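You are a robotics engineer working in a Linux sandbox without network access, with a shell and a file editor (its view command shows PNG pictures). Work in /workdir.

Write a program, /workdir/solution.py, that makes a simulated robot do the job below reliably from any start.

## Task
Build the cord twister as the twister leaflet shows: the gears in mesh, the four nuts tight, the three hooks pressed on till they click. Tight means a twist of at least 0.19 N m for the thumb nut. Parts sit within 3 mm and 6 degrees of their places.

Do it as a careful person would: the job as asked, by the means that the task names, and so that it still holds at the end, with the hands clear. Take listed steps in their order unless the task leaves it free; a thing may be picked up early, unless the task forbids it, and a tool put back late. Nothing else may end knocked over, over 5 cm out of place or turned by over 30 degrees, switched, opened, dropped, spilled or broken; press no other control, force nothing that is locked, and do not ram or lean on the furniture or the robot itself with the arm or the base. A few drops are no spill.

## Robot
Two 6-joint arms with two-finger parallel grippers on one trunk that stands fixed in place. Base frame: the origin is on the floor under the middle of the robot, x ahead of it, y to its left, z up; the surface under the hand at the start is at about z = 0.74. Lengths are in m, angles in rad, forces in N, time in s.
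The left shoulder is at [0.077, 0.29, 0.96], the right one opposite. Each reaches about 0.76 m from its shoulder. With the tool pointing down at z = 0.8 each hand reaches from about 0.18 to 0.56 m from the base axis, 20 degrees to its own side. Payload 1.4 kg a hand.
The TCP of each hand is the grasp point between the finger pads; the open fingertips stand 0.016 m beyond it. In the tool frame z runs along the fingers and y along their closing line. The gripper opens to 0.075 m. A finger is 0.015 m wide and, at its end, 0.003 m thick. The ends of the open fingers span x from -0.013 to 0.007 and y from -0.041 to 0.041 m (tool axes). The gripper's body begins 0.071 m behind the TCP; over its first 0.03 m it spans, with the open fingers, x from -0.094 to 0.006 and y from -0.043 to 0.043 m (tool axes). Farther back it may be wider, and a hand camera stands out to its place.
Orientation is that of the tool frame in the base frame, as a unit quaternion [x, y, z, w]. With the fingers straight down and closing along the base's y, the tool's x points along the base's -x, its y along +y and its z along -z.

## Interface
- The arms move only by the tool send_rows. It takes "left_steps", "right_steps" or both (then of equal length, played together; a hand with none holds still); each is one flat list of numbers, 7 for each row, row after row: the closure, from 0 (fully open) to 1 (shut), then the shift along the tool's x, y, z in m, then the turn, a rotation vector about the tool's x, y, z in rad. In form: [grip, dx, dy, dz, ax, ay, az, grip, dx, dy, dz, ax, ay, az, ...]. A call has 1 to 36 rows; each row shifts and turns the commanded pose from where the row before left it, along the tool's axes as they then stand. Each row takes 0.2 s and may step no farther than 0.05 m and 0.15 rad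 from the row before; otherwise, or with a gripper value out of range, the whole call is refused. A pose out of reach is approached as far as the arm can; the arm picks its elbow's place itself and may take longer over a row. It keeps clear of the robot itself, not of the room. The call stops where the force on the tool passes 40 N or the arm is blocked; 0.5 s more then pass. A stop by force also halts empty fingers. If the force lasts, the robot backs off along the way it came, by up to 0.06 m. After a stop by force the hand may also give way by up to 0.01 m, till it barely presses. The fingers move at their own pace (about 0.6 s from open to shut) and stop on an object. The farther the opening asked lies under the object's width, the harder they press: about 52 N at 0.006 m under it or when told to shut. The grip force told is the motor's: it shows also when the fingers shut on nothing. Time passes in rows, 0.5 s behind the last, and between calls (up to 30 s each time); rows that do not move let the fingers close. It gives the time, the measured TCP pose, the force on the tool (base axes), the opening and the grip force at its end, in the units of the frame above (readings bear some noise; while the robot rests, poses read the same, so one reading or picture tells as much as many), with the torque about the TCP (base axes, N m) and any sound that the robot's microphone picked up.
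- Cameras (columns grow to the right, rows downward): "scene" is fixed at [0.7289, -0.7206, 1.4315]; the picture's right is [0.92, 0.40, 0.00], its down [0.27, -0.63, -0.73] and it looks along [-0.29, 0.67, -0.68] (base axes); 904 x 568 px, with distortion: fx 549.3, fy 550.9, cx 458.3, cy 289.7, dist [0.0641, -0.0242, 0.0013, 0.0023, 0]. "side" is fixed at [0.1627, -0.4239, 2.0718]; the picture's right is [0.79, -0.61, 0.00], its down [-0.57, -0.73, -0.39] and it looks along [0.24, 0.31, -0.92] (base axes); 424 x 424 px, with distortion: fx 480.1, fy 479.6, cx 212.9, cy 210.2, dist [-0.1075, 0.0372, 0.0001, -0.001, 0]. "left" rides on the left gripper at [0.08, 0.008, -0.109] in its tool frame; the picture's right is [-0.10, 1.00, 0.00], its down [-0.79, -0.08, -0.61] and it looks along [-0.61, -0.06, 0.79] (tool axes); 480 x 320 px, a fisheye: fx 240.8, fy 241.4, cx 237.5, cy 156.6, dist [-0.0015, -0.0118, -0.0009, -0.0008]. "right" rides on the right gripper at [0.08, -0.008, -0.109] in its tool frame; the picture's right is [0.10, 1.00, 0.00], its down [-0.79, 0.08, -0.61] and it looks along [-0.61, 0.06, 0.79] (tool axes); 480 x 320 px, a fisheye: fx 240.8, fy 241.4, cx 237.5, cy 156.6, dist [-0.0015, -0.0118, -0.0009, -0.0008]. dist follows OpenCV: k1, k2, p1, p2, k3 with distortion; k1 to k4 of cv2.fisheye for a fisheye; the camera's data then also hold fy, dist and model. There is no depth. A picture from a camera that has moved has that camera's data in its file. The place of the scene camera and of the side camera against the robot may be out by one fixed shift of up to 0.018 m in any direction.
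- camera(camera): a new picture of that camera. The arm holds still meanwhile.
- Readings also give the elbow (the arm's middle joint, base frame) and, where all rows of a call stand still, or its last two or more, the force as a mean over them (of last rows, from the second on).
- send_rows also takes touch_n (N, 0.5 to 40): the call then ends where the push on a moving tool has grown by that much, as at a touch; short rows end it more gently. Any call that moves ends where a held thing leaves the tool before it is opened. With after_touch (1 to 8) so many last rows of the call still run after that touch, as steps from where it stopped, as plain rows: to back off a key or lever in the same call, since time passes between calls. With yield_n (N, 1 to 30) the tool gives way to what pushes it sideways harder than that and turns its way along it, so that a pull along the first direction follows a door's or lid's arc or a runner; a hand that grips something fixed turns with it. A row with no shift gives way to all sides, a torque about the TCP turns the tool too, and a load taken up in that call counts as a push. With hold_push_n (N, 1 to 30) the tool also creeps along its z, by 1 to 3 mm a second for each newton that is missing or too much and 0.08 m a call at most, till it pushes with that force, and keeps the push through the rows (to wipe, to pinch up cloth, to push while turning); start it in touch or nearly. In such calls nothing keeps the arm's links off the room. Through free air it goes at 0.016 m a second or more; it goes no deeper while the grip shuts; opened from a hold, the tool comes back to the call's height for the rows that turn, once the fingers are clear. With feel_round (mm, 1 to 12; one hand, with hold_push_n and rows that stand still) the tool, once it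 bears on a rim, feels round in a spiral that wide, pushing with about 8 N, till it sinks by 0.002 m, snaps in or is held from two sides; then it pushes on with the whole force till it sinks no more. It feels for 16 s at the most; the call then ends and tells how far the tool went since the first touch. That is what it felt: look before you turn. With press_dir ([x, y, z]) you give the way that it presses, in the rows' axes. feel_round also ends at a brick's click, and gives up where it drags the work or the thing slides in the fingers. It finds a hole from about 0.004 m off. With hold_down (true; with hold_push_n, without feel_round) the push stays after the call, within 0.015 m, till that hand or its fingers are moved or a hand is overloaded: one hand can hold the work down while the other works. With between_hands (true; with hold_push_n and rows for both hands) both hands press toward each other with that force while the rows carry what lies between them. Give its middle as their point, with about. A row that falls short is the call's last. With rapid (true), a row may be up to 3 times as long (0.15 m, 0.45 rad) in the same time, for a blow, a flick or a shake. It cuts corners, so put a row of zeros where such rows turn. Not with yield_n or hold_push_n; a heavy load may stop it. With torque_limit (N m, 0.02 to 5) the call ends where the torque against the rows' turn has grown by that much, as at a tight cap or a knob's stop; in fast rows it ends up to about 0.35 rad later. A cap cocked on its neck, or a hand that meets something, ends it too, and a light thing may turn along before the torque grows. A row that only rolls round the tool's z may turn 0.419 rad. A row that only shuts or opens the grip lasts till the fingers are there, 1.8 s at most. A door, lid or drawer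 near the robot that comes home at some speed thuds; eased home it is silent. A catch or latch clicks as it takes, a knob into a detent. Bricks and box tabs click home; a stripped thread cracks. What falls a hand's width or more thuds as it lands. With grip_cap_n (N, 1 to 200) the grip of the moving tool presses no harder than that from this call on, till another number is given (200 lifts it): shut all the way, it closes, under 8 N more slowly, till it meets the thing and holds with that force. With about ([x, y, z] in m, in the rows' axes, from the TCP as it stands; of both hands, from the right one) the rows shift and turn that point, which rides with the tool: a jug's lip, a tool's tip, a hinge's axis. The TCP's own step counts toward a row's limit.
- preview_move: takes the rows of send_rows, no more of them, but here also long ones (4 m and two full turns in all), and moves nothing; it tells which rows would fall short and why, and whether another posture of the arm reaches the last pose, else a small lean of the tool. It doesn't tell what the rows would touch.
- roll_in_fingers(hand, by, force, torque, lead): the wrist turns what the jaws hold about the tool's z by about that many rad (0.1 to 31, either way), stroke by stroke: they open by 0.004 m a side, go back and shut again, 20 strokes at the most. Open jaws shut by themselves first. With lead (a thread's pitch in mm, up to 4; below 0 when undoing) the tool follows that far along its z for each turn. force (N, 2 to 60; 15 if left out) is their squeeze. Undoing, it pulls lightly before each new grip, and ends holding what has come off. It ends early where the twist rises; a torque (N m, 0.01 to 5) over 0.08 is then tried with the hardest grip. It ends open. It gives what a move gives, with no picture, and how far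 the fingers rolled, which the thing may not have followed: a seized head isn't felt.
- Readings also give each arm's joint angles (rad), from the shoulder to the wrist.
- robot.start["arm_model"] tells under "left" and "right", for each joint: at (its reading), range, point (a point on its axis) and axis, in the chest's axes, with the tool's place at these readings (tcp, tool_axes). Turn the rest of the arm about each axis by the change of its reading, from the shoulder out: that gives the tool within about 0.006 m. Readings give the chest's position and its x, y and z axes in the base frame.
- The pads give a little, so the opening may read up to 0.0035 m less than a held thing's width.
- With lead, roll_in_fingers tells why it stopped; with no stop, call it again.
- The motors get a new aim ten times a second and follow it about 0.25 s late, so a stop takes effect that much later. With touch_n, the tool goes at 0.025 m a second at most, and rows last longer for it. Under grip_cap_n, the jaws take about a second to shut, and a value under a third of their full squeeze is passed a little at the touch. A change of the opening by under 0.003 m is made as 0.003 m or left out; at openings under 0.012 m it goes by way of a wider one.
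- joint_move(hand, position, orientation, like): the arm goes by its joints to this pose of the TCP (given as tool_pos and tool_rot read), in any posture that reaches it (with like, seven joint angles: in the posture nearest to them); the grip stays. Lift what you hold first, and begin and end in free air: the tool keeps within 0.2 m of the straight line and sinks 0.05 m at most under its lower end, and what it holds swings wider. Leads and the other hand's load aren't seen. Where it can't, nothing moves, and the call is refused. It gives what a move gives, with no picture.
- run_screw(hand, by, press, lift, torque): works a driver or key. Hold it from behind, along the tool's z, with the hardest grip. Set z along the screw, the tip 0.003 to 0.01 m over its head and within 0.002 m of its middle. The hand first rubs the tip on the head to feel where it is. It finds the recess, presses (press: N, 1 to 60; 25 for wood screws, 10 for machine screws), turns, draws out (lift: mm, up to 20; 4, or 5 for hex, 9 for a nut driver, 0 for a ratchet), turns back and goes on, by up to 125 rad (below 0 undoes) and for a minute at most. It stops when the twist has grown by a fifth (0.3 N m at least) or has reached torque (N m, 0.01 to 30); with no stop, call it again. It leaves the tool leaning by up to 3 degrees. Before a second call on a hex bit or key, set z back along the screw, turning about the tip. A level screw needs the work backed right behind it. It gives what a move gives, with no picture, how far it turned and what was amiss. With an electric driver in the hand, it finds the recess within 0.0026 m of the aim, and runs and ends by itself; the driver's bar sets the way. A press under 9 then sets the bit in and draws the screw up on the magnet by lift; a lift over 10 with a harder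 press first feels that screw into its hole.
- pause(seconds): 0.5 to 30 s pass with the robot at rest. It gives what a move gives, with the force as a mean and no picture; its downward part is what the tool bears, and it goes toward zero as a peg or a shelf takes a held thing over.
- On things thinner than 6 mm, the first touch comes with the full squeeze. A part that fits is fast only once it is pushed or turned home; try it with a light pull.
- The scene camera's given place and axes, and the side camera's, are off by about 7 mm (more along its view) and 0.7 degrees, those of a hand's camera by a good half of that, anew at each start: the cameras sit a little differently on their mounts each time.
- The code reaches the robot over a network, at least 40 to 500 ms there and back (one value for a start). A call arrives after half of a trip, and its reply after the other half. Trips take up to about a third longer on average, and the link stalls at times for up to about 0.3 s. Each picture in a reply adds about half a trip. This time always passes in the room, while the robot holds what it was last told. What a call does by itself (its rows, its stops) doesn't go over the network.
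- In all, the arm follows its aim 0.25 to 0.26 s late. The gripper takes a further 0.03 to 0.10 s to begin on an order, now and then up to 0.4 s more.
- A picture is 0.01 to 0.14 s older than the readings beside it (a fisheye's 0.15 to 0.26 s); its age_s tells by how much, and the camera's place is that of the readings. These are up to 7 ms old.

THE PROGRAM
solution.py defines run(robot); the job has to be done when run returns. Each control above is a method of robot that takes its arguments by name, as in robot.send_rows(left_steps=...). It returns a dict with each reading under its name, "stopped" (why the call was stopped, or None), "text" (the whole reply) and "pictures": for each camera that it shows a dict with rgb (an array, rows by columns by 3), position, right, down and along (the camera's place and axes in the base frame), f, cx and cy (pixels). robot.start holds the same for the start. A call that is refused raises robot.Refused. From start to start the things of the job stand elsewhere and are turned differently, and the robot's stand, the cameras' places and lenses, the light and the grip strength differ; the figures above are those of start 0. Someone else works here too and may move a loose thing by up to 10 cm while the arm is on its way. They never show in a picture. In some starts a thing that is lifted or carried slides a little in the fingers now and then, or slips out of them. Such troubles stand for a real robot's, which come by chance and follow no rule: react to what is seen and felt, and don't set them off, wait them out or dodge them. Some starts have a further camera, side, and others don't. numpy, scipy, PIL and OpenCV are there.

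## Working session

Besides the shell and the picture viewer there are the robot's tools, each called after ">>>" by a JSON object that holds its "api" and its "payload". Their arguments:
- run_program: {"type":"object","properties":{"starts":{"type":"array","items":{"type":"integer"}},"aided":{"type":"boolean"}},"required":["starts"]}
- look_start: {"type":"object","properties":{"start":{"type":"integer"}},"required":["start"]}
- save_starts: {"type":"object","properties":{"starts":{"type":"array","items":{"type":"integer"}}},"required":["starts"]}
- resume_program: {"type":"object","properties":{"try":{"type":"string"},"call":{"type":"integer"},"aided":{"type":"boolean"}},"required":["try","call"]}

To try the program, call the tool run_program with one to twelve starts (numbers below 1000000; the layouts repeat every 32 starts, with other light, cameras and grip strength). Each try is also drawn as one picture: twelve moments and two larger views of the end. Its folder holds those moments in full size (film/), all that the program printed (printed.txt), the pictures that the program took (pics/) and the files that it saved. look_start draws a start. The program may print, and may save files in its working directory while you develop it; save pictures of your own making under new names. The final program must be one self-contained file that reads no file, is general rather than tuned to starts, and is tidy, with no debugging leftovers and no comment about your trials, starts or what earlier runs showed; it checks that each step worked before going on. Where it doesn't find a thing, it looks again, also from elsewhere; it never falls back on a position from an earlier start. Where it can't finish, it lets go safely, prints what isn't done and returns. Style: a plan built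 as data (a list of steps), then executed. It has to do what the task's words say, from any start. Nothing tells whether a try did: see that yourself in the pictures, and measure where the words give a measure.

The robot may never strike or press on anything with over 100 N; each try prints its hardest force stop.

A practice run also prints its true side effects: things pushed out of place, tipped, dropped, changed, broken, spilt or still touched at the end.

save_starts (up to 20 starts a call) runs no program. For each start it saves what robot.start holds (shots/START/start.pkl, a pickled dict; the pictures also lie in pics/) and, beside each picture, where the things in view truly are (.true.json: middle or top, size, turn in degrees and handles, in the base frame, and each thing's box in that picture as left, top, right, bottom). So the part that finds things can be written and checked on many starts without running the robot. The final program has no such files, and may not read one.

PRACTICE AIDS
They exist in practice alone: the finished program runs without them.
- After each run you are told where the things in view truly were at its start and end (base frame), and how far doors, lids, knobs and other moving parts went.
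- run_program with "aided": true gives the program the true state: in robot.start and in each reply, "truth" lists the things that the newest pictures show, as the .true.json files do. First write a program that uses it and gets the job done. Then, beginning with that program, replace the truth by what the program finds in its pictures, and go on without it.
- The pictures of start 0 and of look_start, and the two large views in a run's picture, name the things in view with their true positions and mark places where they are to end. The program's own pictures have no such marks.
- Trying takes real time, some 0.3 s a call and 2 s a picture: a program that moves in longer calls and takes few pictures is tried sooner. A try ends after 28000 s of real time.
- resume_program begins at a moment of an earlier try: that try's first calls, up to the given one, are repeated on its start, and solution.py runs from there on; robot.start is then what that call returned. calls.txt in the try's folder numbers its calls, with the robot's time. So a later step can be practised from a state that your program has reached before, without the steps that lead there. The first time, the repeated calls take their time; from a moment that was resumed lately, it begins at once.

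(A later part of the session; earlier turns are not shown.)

>>> {"api": "run_program", "payload": {"starts": [122,123,124,125,126,127,128,129,130,131,132]}}

```text
start 122: the program ran to its end; ended at 1893 s after 1072 calls; force stops 0; side effects: none; picture: runs/044_start122/film.png
truly, at the start (base frame, m): drive gear middle [0.423, 0.074, 0.775], turned -144.0 degrees; small gear middle [0.615, 0.29, 0.8], turned -90.0 degrees; small gear middle [0.555, 0.29, 0.8], turned -90.0 degrees; small gear middle [0.495, 0.29, 0.8], turned -90.0 degrees; spacer middle [0.588, 0.005, 0.766], turned 126.0 degrees; spacer middle [0.461, 0.143, 0.766], turned -163.0 degrees; spacer middle [0.537, -0.183, 0.766], turned 91.0 degrees; spacer middle [0.441, -0.089, 0.766], turned -87.0 degrees; gear cover middle [0.672, -0.107, 0.775], turned -90.0 degrees; thumb nut middle [0.452, 0.005, 0.755], turned 86.0 degrees; thumb nut middle [0.488, -0.043, 0.755], turned -19.0 degrees; thumb nut middle [0.483, -0.261, 0.747], turned 107.0 degrees; thumb nut middle [0.607, -0.192, 0.755], turned 108.0 degrees; strand hook middle [0.436, 0.277, 0.756], turned 106.0 degrees; strand hook middle [0.582, 0.251, 0.757], turned 145.0 degrees; strand hook middle [0.457, 0.221, 0.756], turned -152.0 degrees
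truly, at the end (base frame, m): drive gear middle [0.641, 0.114, 0.791], turned -115.0 degrees; small gear middle [0.681, 0.114, 0.805], turned -97.0 degrees; small gear middle [0.621, 0.15, 0.805], turned -106.0 degrees; small gear middle [0.62, 0.08, 0.805], turned -115.0 degrees; spacer middle [0.699, 0.172, 0.796], turned 135.0 degrees; spacer middle [0.698, 0.056, 0.796], turned -164.0 degrees; spacer middle [0.583, 0.057, 0.796], turned 110.0 degrees; spacer middle [0.584, 0.173, 0.796], turned -49.0 degrees; gear cover middle [0.641, 0.115, 0.825], turned -91.0 degrees; thumb nut middle [0.699, 0.172, 0.825], turned 69.0 degrees; thumb nut middle [0.698, 0.056, 0.825], turned -33.0 degrees; thumb nut middle [0.582, 0.057, 0.825], turned 111.0 degrees; thumb nut middle [0.583, 0.173, 0.825], turned 106.0 degrees; strand hook middle [0.62, 0.079, 0.842], turned -145.0 degrees; strand hook middle [0.621, 0.15, 0.842], turned 110.0 degrees; strand hook middle [0.682, 0.113, 0.842], turned -75.0 degrees
The cord twister is built.

start 123: the program ran to its end; ended at 2921 s after 1418 calls; force stops 0; side effects: none; picture: runs/044_start123/film.png
truly, at the start (base frame, m): drive gear middle [0.377, 0.158, 0.775], turned 0.0 degrees; small gear middle [0.565, 0.19, 0.8], turned -90.0 degrees; small gear middle [0.505, 0.19, 0.8], turned -90.0 degrees; small gear middle [0.445, 0.19, 0.8], turned -90.0 degrees; spacer middle [0.736, -0.047, 0.748], turned -93.0 degrees; spacer middle [0.437, -0.1, 0.766], turned 2.0 degrees; spacer middle [0.583, -0.378, 0.758], turned 105.0 degrees; spacer middle [0.433, -0.373, 0.758], turned 49.0 degrees; gear cover middle [0.622, -0.207, 0.775], turned -90.0 degrees; thumb nut middle [0.392, -0.12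, 0.755], turned 150.0 degrees; thumb nut middle [0.376, -0.048, 0.748], turned 70.0 degrees; thumb nut middle [0.714, -0.213, 0.755], turned 45.0 degrees; thumb nut middle [0.532, -0.38, 0.747], turned 174.0 degrees; strand hook middle [0.702, 0.201, 0.756], turned -175.0 degrees; strand hook middle [0.714, 0.063, 0.759], turned 140.0 degrees; strand hook middle [0.433, 0.263, 0.756], turned -126.0 degrees
truly, at the end (base frame, m): drive gear middle [0.591, 0.014, 0.791], turned 18.0 degrees; small gear middle [0.631, 0.013, 0.805], turned -107.0 degrees; small gear middle [0.571, 0.049, 0.805], turned -118.0 degrees; small gear middle [0.57, -0.021, 0.805], turned -98.0 degrees; spacer middle [0.533, -0.044, 0.796], turned -88.0 degrees; spacer middle [0.65, 0.07, 0.796], turned 32.0 degrees; spacer middle [0.648, -0.045, 0.796], turned 154.0 degrees; spacer middle [0.534, 0.073, 0.796], turned 99.0 degrees; gear cover middle [0.591, 0.013, 0.825], turned -90.0 degrees; thumb nut middle [0.393, -0.12, 0.755], turned 150.0 degrees; thumb nut middle [0.65, 0.071, 0.825], turned 13.0 degrees; thumb nut middle [0.648, -0.045, 0.825], turned 1.0 degrees; thumb nut middle [0.532, -0.38, 0.747], turned 174.0 degrees; strand hook middle [0.656, 0.237, 0.769], turned 150.0 degrees; strand hook middle [0.606, 0.45, 0.748], turned -62.0 degrees; strand hook middle [0.434, 0.263, 0.756], turned -126.0 degrees
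tighten nut 2: the right hand was stopped: stopped in row 9 (right hand): the held thing left the tool; the commanded pose is now the measured one
tighten nut 2: the fingers closed to 0 mm on the nut
tighten nut 2: the fingers closed to 0 mm on the nut
tighten nut 2: a thumb nut is nowhere to be seen
tighten nut 2: a thumb nut is nowhere to be seen
tighten nut 2: a thumb nut is nowhere to be seen
tighten nut 2: a thumb nut is nowhere to be seen
tighten nut 2: a thumb nut is nowhere to be seen
Not done: tighten nut 2, set nut 3 on, tighten nut 3, set nut 4 on, tighten nut 4, press hook 1 on, press hook 2 on, press hook 3 on

start 124: the program ran to its end; ended at 2221 s after 1174 calls; force stops 0; side effects: none; picture: runs/044_start124/film.png
truly, at the start (base frame, m): drive gear middle [0.473, 0.436, 0.783], turned 41.0 degrees; small gear middle [0.565, 0.29, 0.8], turned -90.0 degrees; small gear middle [0.505, 0.29, 0.8], turned -90.0 degrees; small gear middle [0.445, 0.29, 0.8], turned -90.0 degrees; spacer middle [0.387, 0.002, 0.766], turned -46.0 degrees; spacer middle [0.685, 0.008, 0.766], turned 64.0 degrees; spacer middle [0.537, -0.222, 0.758], turned 0.0 degrees; spacer middle [0.493, -0.25, 0.758], turned -44.0 degrees; gear cover middle [0.622, -0.107, 0.775], turned -90.0 degrees; thumb nut middle [0.43, 0.031, 0.755], turned -143.0 degrees; thumb nut middle [0.504, -0.061, 0.755], turned 33.0 degrees; thumb nut middle [0.526, -0.137, 0.755], turned -10.0 degrees; thumb nut middle [0.451, -0.13, 0.755], turned 78.0 degrees; strand hook middle [0.694, 0.381, 0.756], turned -143.0 degrees; strand hook middle [0.702, 0.429, 0.756], turned -102.0 degrees; strand hook middle [0.685, 0.063, 0.756], turned -9.0 degrees
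truly, at the end (base frame, m): drive gear middle [0.589, 0.115, 0.791], turned 14.0 degrees; small gear middle [0.629, 0.115, 0.805], turned -99.0 degrees; small gear middle [0.569, 0.15, 0.805], turned -109.0 degrees; small gear middle [0.569, 0.081, 0.805], turned -120.0 degrees; spacer middle [0.646, 0.058, 0.796], turned -27.0 degrees; spacer middle [0.647, 0.173, 0.796], turned 44.0 degrees; spacer middle [0.531, 0.174, 0.796], turned 28.0 degrees; spacer middle [0.53, 0.057, 0.796], turned -3.0 degrees; gear cover middle [0.589, 0.116, 0.825], turned -90.0 degrees; thumb nut middle [0.647, 0.173, 0.825], turned -153.0 degrees; thumb nut middle [0.647, 0.057, 0.825], turned 8.0 degrees; thumb nut middle [0.531, 0.173, 0.825], turned -19.0 degrees; thumb nut middle [0.531, 0.057, 0.825], turned 61.0 degrees; strand hook middle [0.569, 0.08, 0.842], turned -50.0 degrees; strand hook middle [0.63, 0.115, 0.842], turned 31.0 degrees; strand hook middle [0.569, 0.151, 0.842], turned 64.0 degrees
The cord twister is built.

start 125: the program ran to its end; ended at 1882 s after 986 calls; force stops 0; side effects: none; picture: runs/044_start125/film.png
truly, at the start (base frame, m): drive gear middle [0.494, 0.39, 0.767], turned 110.0 degrees; small gear middle [0.465, 0.24, 0.8], turned -90.0 degrees; small gear middle [0.405, 0.24, 0.8], turned -90.0 degrees; small gear middle [0.345, 0.24, 0.8], turned -90.0 degrees; spacer middle [0.63, -0.114, 0.758], turned -10.0 degrees; spacer middle [0.597, 0.13, 0.766], turned -168.0 degrees; spacer middle [0.365, -0.257, 0.766], turned 169.0 degrees; spacer middle [0.483, -0.283, 0.748], turned -5.0 degrees; gear cover middle [0.522, -0.157, 0.775], turned -90.0 degrees; thumb nut middle [0.307, 0.21, 0.755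], turned 101.0 degrees; thumb nut middle [0.308, 0.03, 0.755], turned 117.0 degrees; thumb nut middle [0.506, -0.335, 0.747], turned 108.0 degrees; thumb nut middle [0.524, -0.251, 0.755], turned -140.0 degrees; strand hook middle [0.398, 0.199, 0.756], turned -82.0 degrees; strand hook middle [0.514, 0.199, 0.756], turned -106.0 degrees; strand hook middle [0.56, 0.45, 0.749], turned -87.0 degrees
truly, at the end (base frame, m): drive gear middle [0.489, 0.065, 0.791], turned -170.0 degrees; small gear middle [0.53, 0.065, 0.805], turned -123.0 degrees; small gear middle [0.469, 0.099, 0.805], turned 170.0 degrees; small gear middle [0.47, 0.029, 0.805], turned -19.0 degrees; spacer middle [0.548, 0.007, 0.796], turned 9.0 degrees; spacer middle [0.547, 0.122, 0.796], turned -177.0 degrees; spacer middle [0.431, 0.122, 0.796], turned -152.0 degrees; spacer middle [0.432, 0.006, 0.796], turned 62.0 degrees; gear cover middle [0.49, 0.064, 0.825], turned -89.0 degrees; thumb nut middle [0.546, 0.123, 0.825], turned 14.0 degrees; thumb nut middle [0.548, 0.007, 0.825], turned 108.0 degrees; thumb nut middle [0.432, 0.005, 0.825], turned 119.0 degrees; thumb nut middle [0.43, 0.121, 0.825], turned -136.0 degrees; strand hook middle [0.469, 0.099, 0.842], turned 11.0 degrees; strand hook middle [0.53, 0.065, 0.842], turned 80.0 degrees; strand hook middle [0.469, 0.029, 0.842], turned 138.0 degrees
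The cord twister is built.

start 126: the program ran to its end; ended at 2955 s after 1627 calls; force stops 0; side effects: none; picture: runs/044_start126/film.png
truly, at the start (base frame, m): drive gear middle [0.475, 0.174, 0.783], turned -10.0 degrees; small gear middle [0.615, 0.24, 0.8], turned -90.0 degrees; small gear middle [0.555, 0.24, 0.8], turned -90.0 degrees; small gear middle [0.495, 0.24, 0.8], turned -90.0 degrees; spacer middle [0.438, -0.041, 0.766], turned -124.0 degrees; spacer middle [0.756, 0.016, 0.766], turned 16.0 degrees; spacer middle [0.633, -0.327, 0.758], turned 127.0 degrees; spacer middle [0.509, -0.292, 0.758], turned 157.0 degrees; gear cover middle [0.672, -0.157, 0.775], turned -90.0 degrees; thumb nut middle [0.423, 0.039, 0.752], turned -85.0 degrees; thumb nut middle [0.422, -0.1, 0.747], turned -120.0 degrees; thumb nut middle [0.444, -0.218, 0.755], turned -179.0 degrees; thumb nut middle [0.505, -0.147, 0.755], turned -142.0 degrees; strand hook middle [0.636, 0.191, 0.756], turned -52.0 degrees; strand hook middle [0.569, 0.39, 0.75], turned -27.0 degrees; strand hook middle [0.478, 0.386, 0.756], turned -38.0 degrees
truly, at the end (base frame, m): drive gear middle [0.64, 0.064, 0.791], turned -4.0 degrees; small gear middle [0.68, 0.063, 0.805], turned -101.0 degrees; small gear middle [0.62, 0.099, 0.805], turned -110.0 degrees; small gear middle [0.619, 0.029, 0.805], turned -119.0 degrees; spacer middle [0.699, 0.121, 0.796], turned -93.0 degrees; spacer middle [0.581, 0.006, 0.796], turned -145.0 degrees; spacer middle [0.697, 0.005, 0.796], turned 156.0 degrees; spacer middle [0.583, 0.123, 0.796], turned -164.0 degrees; gear cover middle [0.64, 0.064, 0.825], turned -91.0 degrees; thumb nut middle [0.582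, 0.122, 0.825], turned -102.0 degrees; thumb nut middle [0.697, 0.005, 0.825], turned 151.0 degrees; thumb nut middle [0.581, 0.006, 0.825], turned 159.0 degrees; thumb nut middle [0.698, 0.121, 0.825], turned -153.0 degrees; strand hook middle [0.619, 0.029, 0.842], turned -50.0 degrees; strand hook middle [0.62, 0.099, 0.842], turned -43.0 degrees; strand hook middle [0.68, 0.063, 0.842], turned -96.0 degrees
set nut 2 on: the left hand did not get to its place: stopped in row 4 (left hand): the held thing left the tool; the commanded pose is now the measured one
The cord twister is built.

start 127: the program ran to its end; ended at 2153 s after 1036 calls; force stops 1, the hardest at 40 N; side effects: none; picture: runs/044_start127/film.png
truly, at the start (base frame, m): drive gear middle [0.654, 0.329, 0.783], turned 180.0 degrees; small gear middle [0.515, 0.24, 0.8], turned -90.0 degrees; small gear middle [0.455, 0.24, 0.8], turned -90.0 degrees; small gear middle [0.395, 0.24, 0.8], turned -90.0 degrees; spacer middle [0.651, -0.004, 0.766], turned 147.0 degrees; spacer middle [0.316, -0.064, 0.748], turned 85.0 degrees; spacer middle [0.455, -0.217, 0.766], turned 37.0 degrees; spacer middle [0.564, -0.252, 0.766], turned 171.0 degrees; gear cover middle [0.572, -0.157, 0.775], turned -90.0 degrees; thumb nut middle [0.514, -0.047, 0.755], turned -147.0 degrees; thumb nut middle [0.389, -0.023, 0.755], turned 83.0 degrees; thumb nut middle [0.492, -0.329, 0.747], turned -163.0 degrees; thumb nut middle [0.37, -0.305, 0.747], turned 110.0 degrees; strand hook middle [0.597, 0.383, 0.756], turned -9.0 degrees; strand hook middle [0.394, 0.197, 0.756], turned -119.0 degrees; strand hook middle [0.352, 0.358, 0.756], turned 57.0 degrees
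truly, at the end (base frame, m): drive gear middle [0.539, 0.065, 0.791], turned 170.0 degrees; small gear middle [0.58, 0.065, 0.805], turned -123.0 degrees; small gear middle [0.52, 0.1, 0.805], turned -103.0 degrees; small gear middle [0.519, 0.03, 0.805], turned -111.0 degrees; spacer middle [0.598, 0.123, 0.796], turned 167.0 degrees; spacer middle [0.482, 0.124, 0.796], turned 102.0 degrees; spacer middle [0.48, 0.007, 0.796], turned 68.0 degrees; spacer middle [0.596, 0.007, 0.796], turned -169.0 degrees; gear cover middle [0.539, 0.065, 0.825], turned -91.0 degrees; thumb nut middle [0.598, 0.122, 0.825], turned 158.0 degrees; thumb nut middle [0.597, 0.006, 0.825], turned 53.0 degrees; thumb nut middle [0.481, 0.008, 0.825], turned -148.0 degrees; thumb nut middle [0.482, 0.124, 0.825], turned 102.0 degrees; strand hook middle [0.58, 0.065, 0.842], turned 57.0 degrees; strand hook middle [0.519, 0.03, 0.842], turned -54.0 degrees; strand hook middle [0.52, 0.1, 0.842], turned 32.0 degrees
set nut 3 on: the right hand was stopped: stopped in row 2 (right hand): the force on the tool passed its limit at 40 N (the readings are from after the stop); the commanded pose is now the measured one
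The cord twister is built.

start 128: the program ran to its end; ended at 1772 s after 960 calls; force stops 0; side effects: none; picture: runs/044_start128/film.png
truly, at the start (base frame, m): drive gear middle [0.637, 0.277, 0.783], turned -47.0 degrees; small gear middle [0.515, 0.14, 0.8], turned -90.0 degrees; small gear middle [0.455, 0.14, 0.8], turned -90.0 degrees; small gear middle [0.395, 0.14, 0.8], turned -90.0 degrees; spacer middle [0.677, -0.11, 0.758], turned 127.0 degrees; spacer middle [0.359, 0.049, 0.766], turned -117.0 degrees; spacer middle [0.396, -0.399, 0.758], turned -148.0 degrees; spacer middle [0.342, -0.395, 0.758], turned 29.0 degrees; gear cover middle [0.572, -0.257, 0.775], turned -90.0 degrees; thumb nut middle [0.406, 0.077, 0.755], turned -73.0 degrees; thumb nut middle [0.499, -0.155, 0.755], turned -48.0 degrees; thumb nut middle [0.428, -0.299, 0.755], turned -90.0 degrees; thumb nut middle [0.588, -0.422, 0.747], turned -23.0 degrees; strand hook middle [0.363, 0.289, 0.75], turned 6.0 degrees; strand hook middle [0.518, 0.192, 0.756], turned -30.0 degrees; strand hook middle [0.352, 0.196, 0.756], turned 113.0 degrees
truly, at the end (base frame, m): drive gear middle [0.541, -0.035, 0.791], turned -44.0 degrees; small gear middle [0.581, -0.035, 0.805], turned -90.0 degrees; small gear middle [0.521, 0.0, 0.805], turned -102.0 degrees; small gear middle [0.52, -0.07, 0.805], turned -112.0 degrees; spacer middle [0.599, 0.022, 0.796], turned 137.0 degrees; spacer middle [0.598, -0.094, 0.796], turned -144.0 degrees; spacer middle [0.482, 0.022, 0.796], turned -97.0 degrees; spacer middle [0.483, -0.094, 0.796], turned 79.0 degrees; gear cover middle [0.541, -0.036, 0.825], turned -90.0 degrees; thumb nut middle [0.599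, 0.023, 0.825], turned -130.0 degrees; thumb nut middle [0.598, -0.093, 0.825], turned -83.0 degrees; thumb nut middle [0.483, 0.023, 0.825], turned -86.0 degrees; thumb nut middle [0.482, -0.093, 0.825], turned -26.0 degrees; strand hook middle [0.52, 0.0, 0.842], turned 109.0 degrees; strand hook middle [0.581, -0.036, 0.842], turned -78.0 degrees; strand hook middle [0.52, -0.071, 0.842], turned -111.0 degrees
The cord twister is built.

start 129: the program ran to its end; ended at 2718 s after 1376 calls; force stops 0; side effects: none; picture: runs/044_start129/film.png
truly, at the start (base frame, m): drive gear middle [0.491, 0.324, 0.783], turned 89.0 degrees; small gear middle [0.565, 0.24, 0.8], turned -90.0 degrees; small gear middle [0.505, 0.24, 0.8], turned -90.0 degrees; small gear middle [0.445, 0.24, 0.8], turned -90.0 degrees; spacer middle [0.678, -0.055, 0.766], turned -59.0 degrees; spacer middle [0.4, 0.15, 0.766], turned -174.0 degrees; spacer middle [0.552, -0.27, 0.758], turned -140.0 degrees; spacer middle [0.417, -0.247, 0.766], turned 1.0 degrees; gear cover middle [0.622, -0.157, 0.775], turned -90.0 degrees; thumb nut middle [0.424, -0.018, 0.755], turned -80.0 degrees; thumb nut middle [0.709, 0.029, 0.755], turned 118.0 degrees; thumb nut middle [0.516, -0.15, 0.755], turned 26.0 degrees; thumb nut middle [0.387, -0.147, 0.755], turned 90.0 degrees; strand hook middle [0.642, 0.39, 0.75], turned 8.0 degrees; strand hook middle [0.507, 0.408, 0.75], turned 169.0 degrees; strand hook middle [0.693, 0.242, 0.756], turned -20.0 degrees
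truly, at the end (base frame, m): drive gear middle [0.59, 0.065, 0.791], turned 78.0 degrees; small gear middle [0.63, 0.064, 0.805], turned -90.0 degrees; small gear middle [0.57, 0.1, 0.805], turned -102.0 degrees; small gear middle [0.569, 0.03, 0.805], turned -104.0 degrees; spacer middle [0.647, 0.006, 0.796], turned -50.0 degrees; spacer middle [0.648, 0.122, 0.796], turned -175.0 degrees; spacer middle [0.531, 0.007, 0.796], turned -111.0 degrees; spacer middle [0.533, 0.124, 0.796], turned 40.0 degrees; gear cover middle [0.59, 0.065, 0.825], turned -91.0 degrees; thumb nut middle [0.648, 0.122, 0.825], turned -93.0 degrees; thumb nut middle [0.531, 0.007, 0.825], turned 52.0 degrees; thumb nut middle [0.647, 0.006, 0.825], turned 12.0 degrees; thumb nut middle [0.532, 0.123, 0.825], turned 126.0 degrees; strand hook middle [0.57, 0.03, 0.842], turned 65.0 degrees; strand hook middle [0.57, 0.1, 0.842], turned 91.0 degrees; strand hook middle [0.631, 0.065, 0.842], turned 36.0 degrees
set nut 4 on: the thumb nut is not in its place
The cord twister is built.

start 130: the program ran to its end; ended at 1828 s after 938 calls; force stops 0; side effects: none; picture: runs/044_start130/film.png
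truly, at the start (base frame, m): drive gear middle [0.358, 0.41, 0.783], turned -159.0 degrees; small gear middle [0.515, 0.34, 0.8], turned -90.0 degrees; small gear middle [0.455, 0.34, 0.8], turned -90.0 degrees; small gear middle [0.395, 0.34, 0.8], turned -90.0 degrees; spacer middle [0.362, 0.088, 0.766], turned 86.0 degrees; spacer middle [0.437, 0.277, 0.766], turned -49.0 degrees; spacer middle [0.403, -0.228, 0.758], turned -2.0 degrees; spacer middle [0.575, -0.158, 0.766], turned -61.0 degrees; gear cover middle [0.572, -0.057, 0.775], turned -90.0 degrees; thumb nut middle [0.565, 0.042, 0.755], turned 170.0 degrees; thumb nut middle [0.427, 0.067, 0.755], turned 86.0 degrees; thumb nut middle [0.359, -0.235, 0.747], turned -170.0 degrees; thumb nut middle [0.511, -0.168, 0.751], turned 61.0 degrees; strand hook middle [0.389, 0.134, 0.756], turned -145.0 degrees; strand hook middle [0.414, 0.388, 0.756], turned -8.0 degrees; strand hook middle [0.593, 0.502, 0.748], turned 90.0 degrees
truly, at the end (base frame, m): drive gear middle [0.54, 0.164, 0.791], turned 177.0 degrees; small gear middle [0.581, 0.164, 0.805], turned -102.0 degrees; small gear middle [0.52, 0.199, 0.805], turned -53.0 degrees; small gear middle [0.52, 0.129, 0.805], turned -31.0 degrees; spacer middle [0.598, 0.107, 0.796], turned 99.0 degrees; spacer middle [0.598, 0.222, 0.796], turned -59.0 degrees; spacer middle [0.482, 0.107, 0.796], turned 28.0 degrees; spacer middle [0.482, 0.223, 0.796], turned -30.0 degrees; gear cover middle [0.54, 0.164, 0.825], turned -90.0 degrees; thumb nut middle [0.599, 0.222, 0.825], turned 123.0 degrees; thumb nut middle [0.598, 0.106, 0.825], turned 55.0 degrees; thumb nut middle [0.482, 0.106, 0.825], turned -171.0 degrees; thumb nut middle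 [0.483, 0.222, 0.825], turned 179.0 degrees; strand hook middle [0.521, 0.199, 0.842], turned -6.0 degrees; strand hook middle [0.581, 0.163, 0.842], turned -79.0 degrees; strand hook middle [0.52, 0.129, 0.842], turned 126.0 degrees
The cord twister is built.

start 131: the program ran to its end; ended at 2834 s after 1424 calls; force stops 0; side effects: none; picture: runs/044_start131/film.png
truly, at the start (base frame, m): drive gear middle [0.637, 0.4, 0.783], turned -104.0 degrees; small gear middle [0.565, 0.29, 0.8], turned -90.0 degrees; small gear middle [0.505, 0.29, 0.8], turned -90.0 degrees; small gear middle [0.445, 0.29, 0.8], turned -90.0 degrees; spacer middle [0.392, -0.043, 0.766], turned -81.0 degrees; spacer middle [0.366, 0.138, 0.748], turned 89.0 degrees; spacer middle [0.435, -0.28, 0.758], turned -43.0 degrees; spacer middle [0.398, -0.273, 0.758], turned -54.0 degrees; gear cover middle [0.622, -0.107, 0.775], turned -90.0 degrees; thumb nut middle [0.695, 0.074, 0.755], turned -175.0 degrees; thumb nut middle [0.675, -0.012, 0.755], turned -162.0 degrees; thumb nut middle [0.44, -0.219, 0.748], turned -152.0 degrees; thumb nut middle [0.553, -0.259, 0.747], turned -162.0 degrees; strand hook middle [0.536, 0.348, 0.756], turned -112.0 degrees; strand hook middle [0.443, 0.152, 0.756], turned -154.0 degrees; strand hook middle [0.404, 0.322, 0.756], turned 47.0 degrees
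truly, at the end (base frame, m): drive gear middle [0.589, 0.114, 0.791], turned -119.0 degrees; small gear middle [0.63, 0.113, 0.805], turned -122.0 degrees; small gear middle [0.569, 0.149, 0.805], turned -126.0 degrees; small gear middle [0.569, 0.079, 0.805], turned -107.0 degrees; spacer middle [0.646, 0.056, 0.796], turned -62.0 degrees; spacer middle [0.648, 0.172, 0.796], turned 83.0 degrees; spacer middle [0.532, 0.172, 0.796], turned 7.0 degrees; spacer middle [0.531, 0.057, 0.796], turned -16.0 degrees; gear cover middle [0.589, 0.113, 0.825], turned -91.0 degrees; thumb nut middle [0.531, 0.056, 0.825], turned 110.0 degrees; thumb nut middle [0.647, 0.055, 0.825], turned 173.0 degrees; thumb nut middle [0.648, 0.171, 0.825], turned -112.0 degrees; thumb nut middle [0.532, 0.172, 0.825], turned -134.0 degrees; strand hook middle [0.57, 0.149, 0.842], turned -12.0 degrees; strand hook middle [0.63, 0.113, 0.842], turned 13.0 degrees; strand hook middle [0.569, 0.079, 0.842], turned -33.0 degrees
mesh small gear 2: the left hand did not get to its place: stopped in row 6 (left hand): the held thing left the tool; the commanded pose is now the measured one
press hook 1 on: the hook binds before it is down
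The cord twister is built.

start 132: the program ran to its end; ended at 2265 s after 1076 calls; force stops 0; side effects: none; picture: runs/044_start132/film.png
truly, at the start (base frame, m): drive gear middle [0.461, 0.038, 0.783], turned 97.0 degrees; small gear middle [0.565, 0.29, 0.8], turned -90.0 degrees; small gear middle [0.505, 0.29, 0.8], turned -90.0 degrees; small gear middle [0.445, 0.29, 0.8], turned -90.0 degrees; spacer middle [0.533, 0.249, 0.766], turned -105.0 degrees; spacer middle [0.556, 0.004, 0.766], turned -31.0 degrees; spacer middle [0.48, -0.196, 0.766], turned -116.0 degrees; spacer middle [0.474, -0.237, 0.758], turned -179.0 degrees; gear cover middle [0.622, -0.107, 0.775], turned -90.0 degrees; thumb nut middle [0.372, 0.043, 0.747], turned -50.0 degrees; thumb nut middle [0.397, 0.257, 0.755], turned 162.0 degrees; thumb nut middle [0.539, -0.193, 0.755], turned 6.0 degrees; thumb nut middle [0.425, -0.271, 0.747], turned 90.0 degrees; strand hook middle [0.606, 0.394, 0.756], turned 137.0 degrees; strand hook middle [0.361, 0.175, 0.749], turned 6.0 degrees; strand hook middle [0.762, 0.368, 0.749], turned -171.0 degrees
truly, at the end (base frame, m): drive gear middle [0.59, 0.115, 0.791], turned 129.0 degrees; small gear middle [0.631, 0.115, 0.805], turned -111.0 degrees; small gear middle [0.57, 0.15, 0.805], turned -93.0 degrees; small gear middle [0.57, 0.08, 0.805], turned -102.0 degrees; spacer middle [0.649, 0.172, 0.796], turned 164.0 degrees; spacer middle [0.647, 0.056, 0.796], turned -51.0 degrees; spacer middle [0.533, 0.173, 0.796], turned -87.0 degrees; spacer middle [0.532, 0.058, 0.796], turned -150.0 degrees; gear cover middle [0.59, 0.115, 0.825], turned -90.0 degrees; thumb nut middle [0.533, 0.173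, 0.825], turned -102.0 degrees; thumb nut middle [0.649, 0.172, 0.825], turned 122.0 degrees; thumb nut middle [0.648, 0.056, 0.825], turned -9.0 degrees; thumb nut middle [0.532, 0.057, 0.825], turned 87.0 degrees; strand hook middle [0.571, 0.15, 0.842], turned 38.0 degrees; strand hook middle [0.63, 0.115, 0.842], turned 147.0 degrees; strand hook middle [0.57, 0.08, 0.842], turned -55.0 degrees
The cord twister is built.
```

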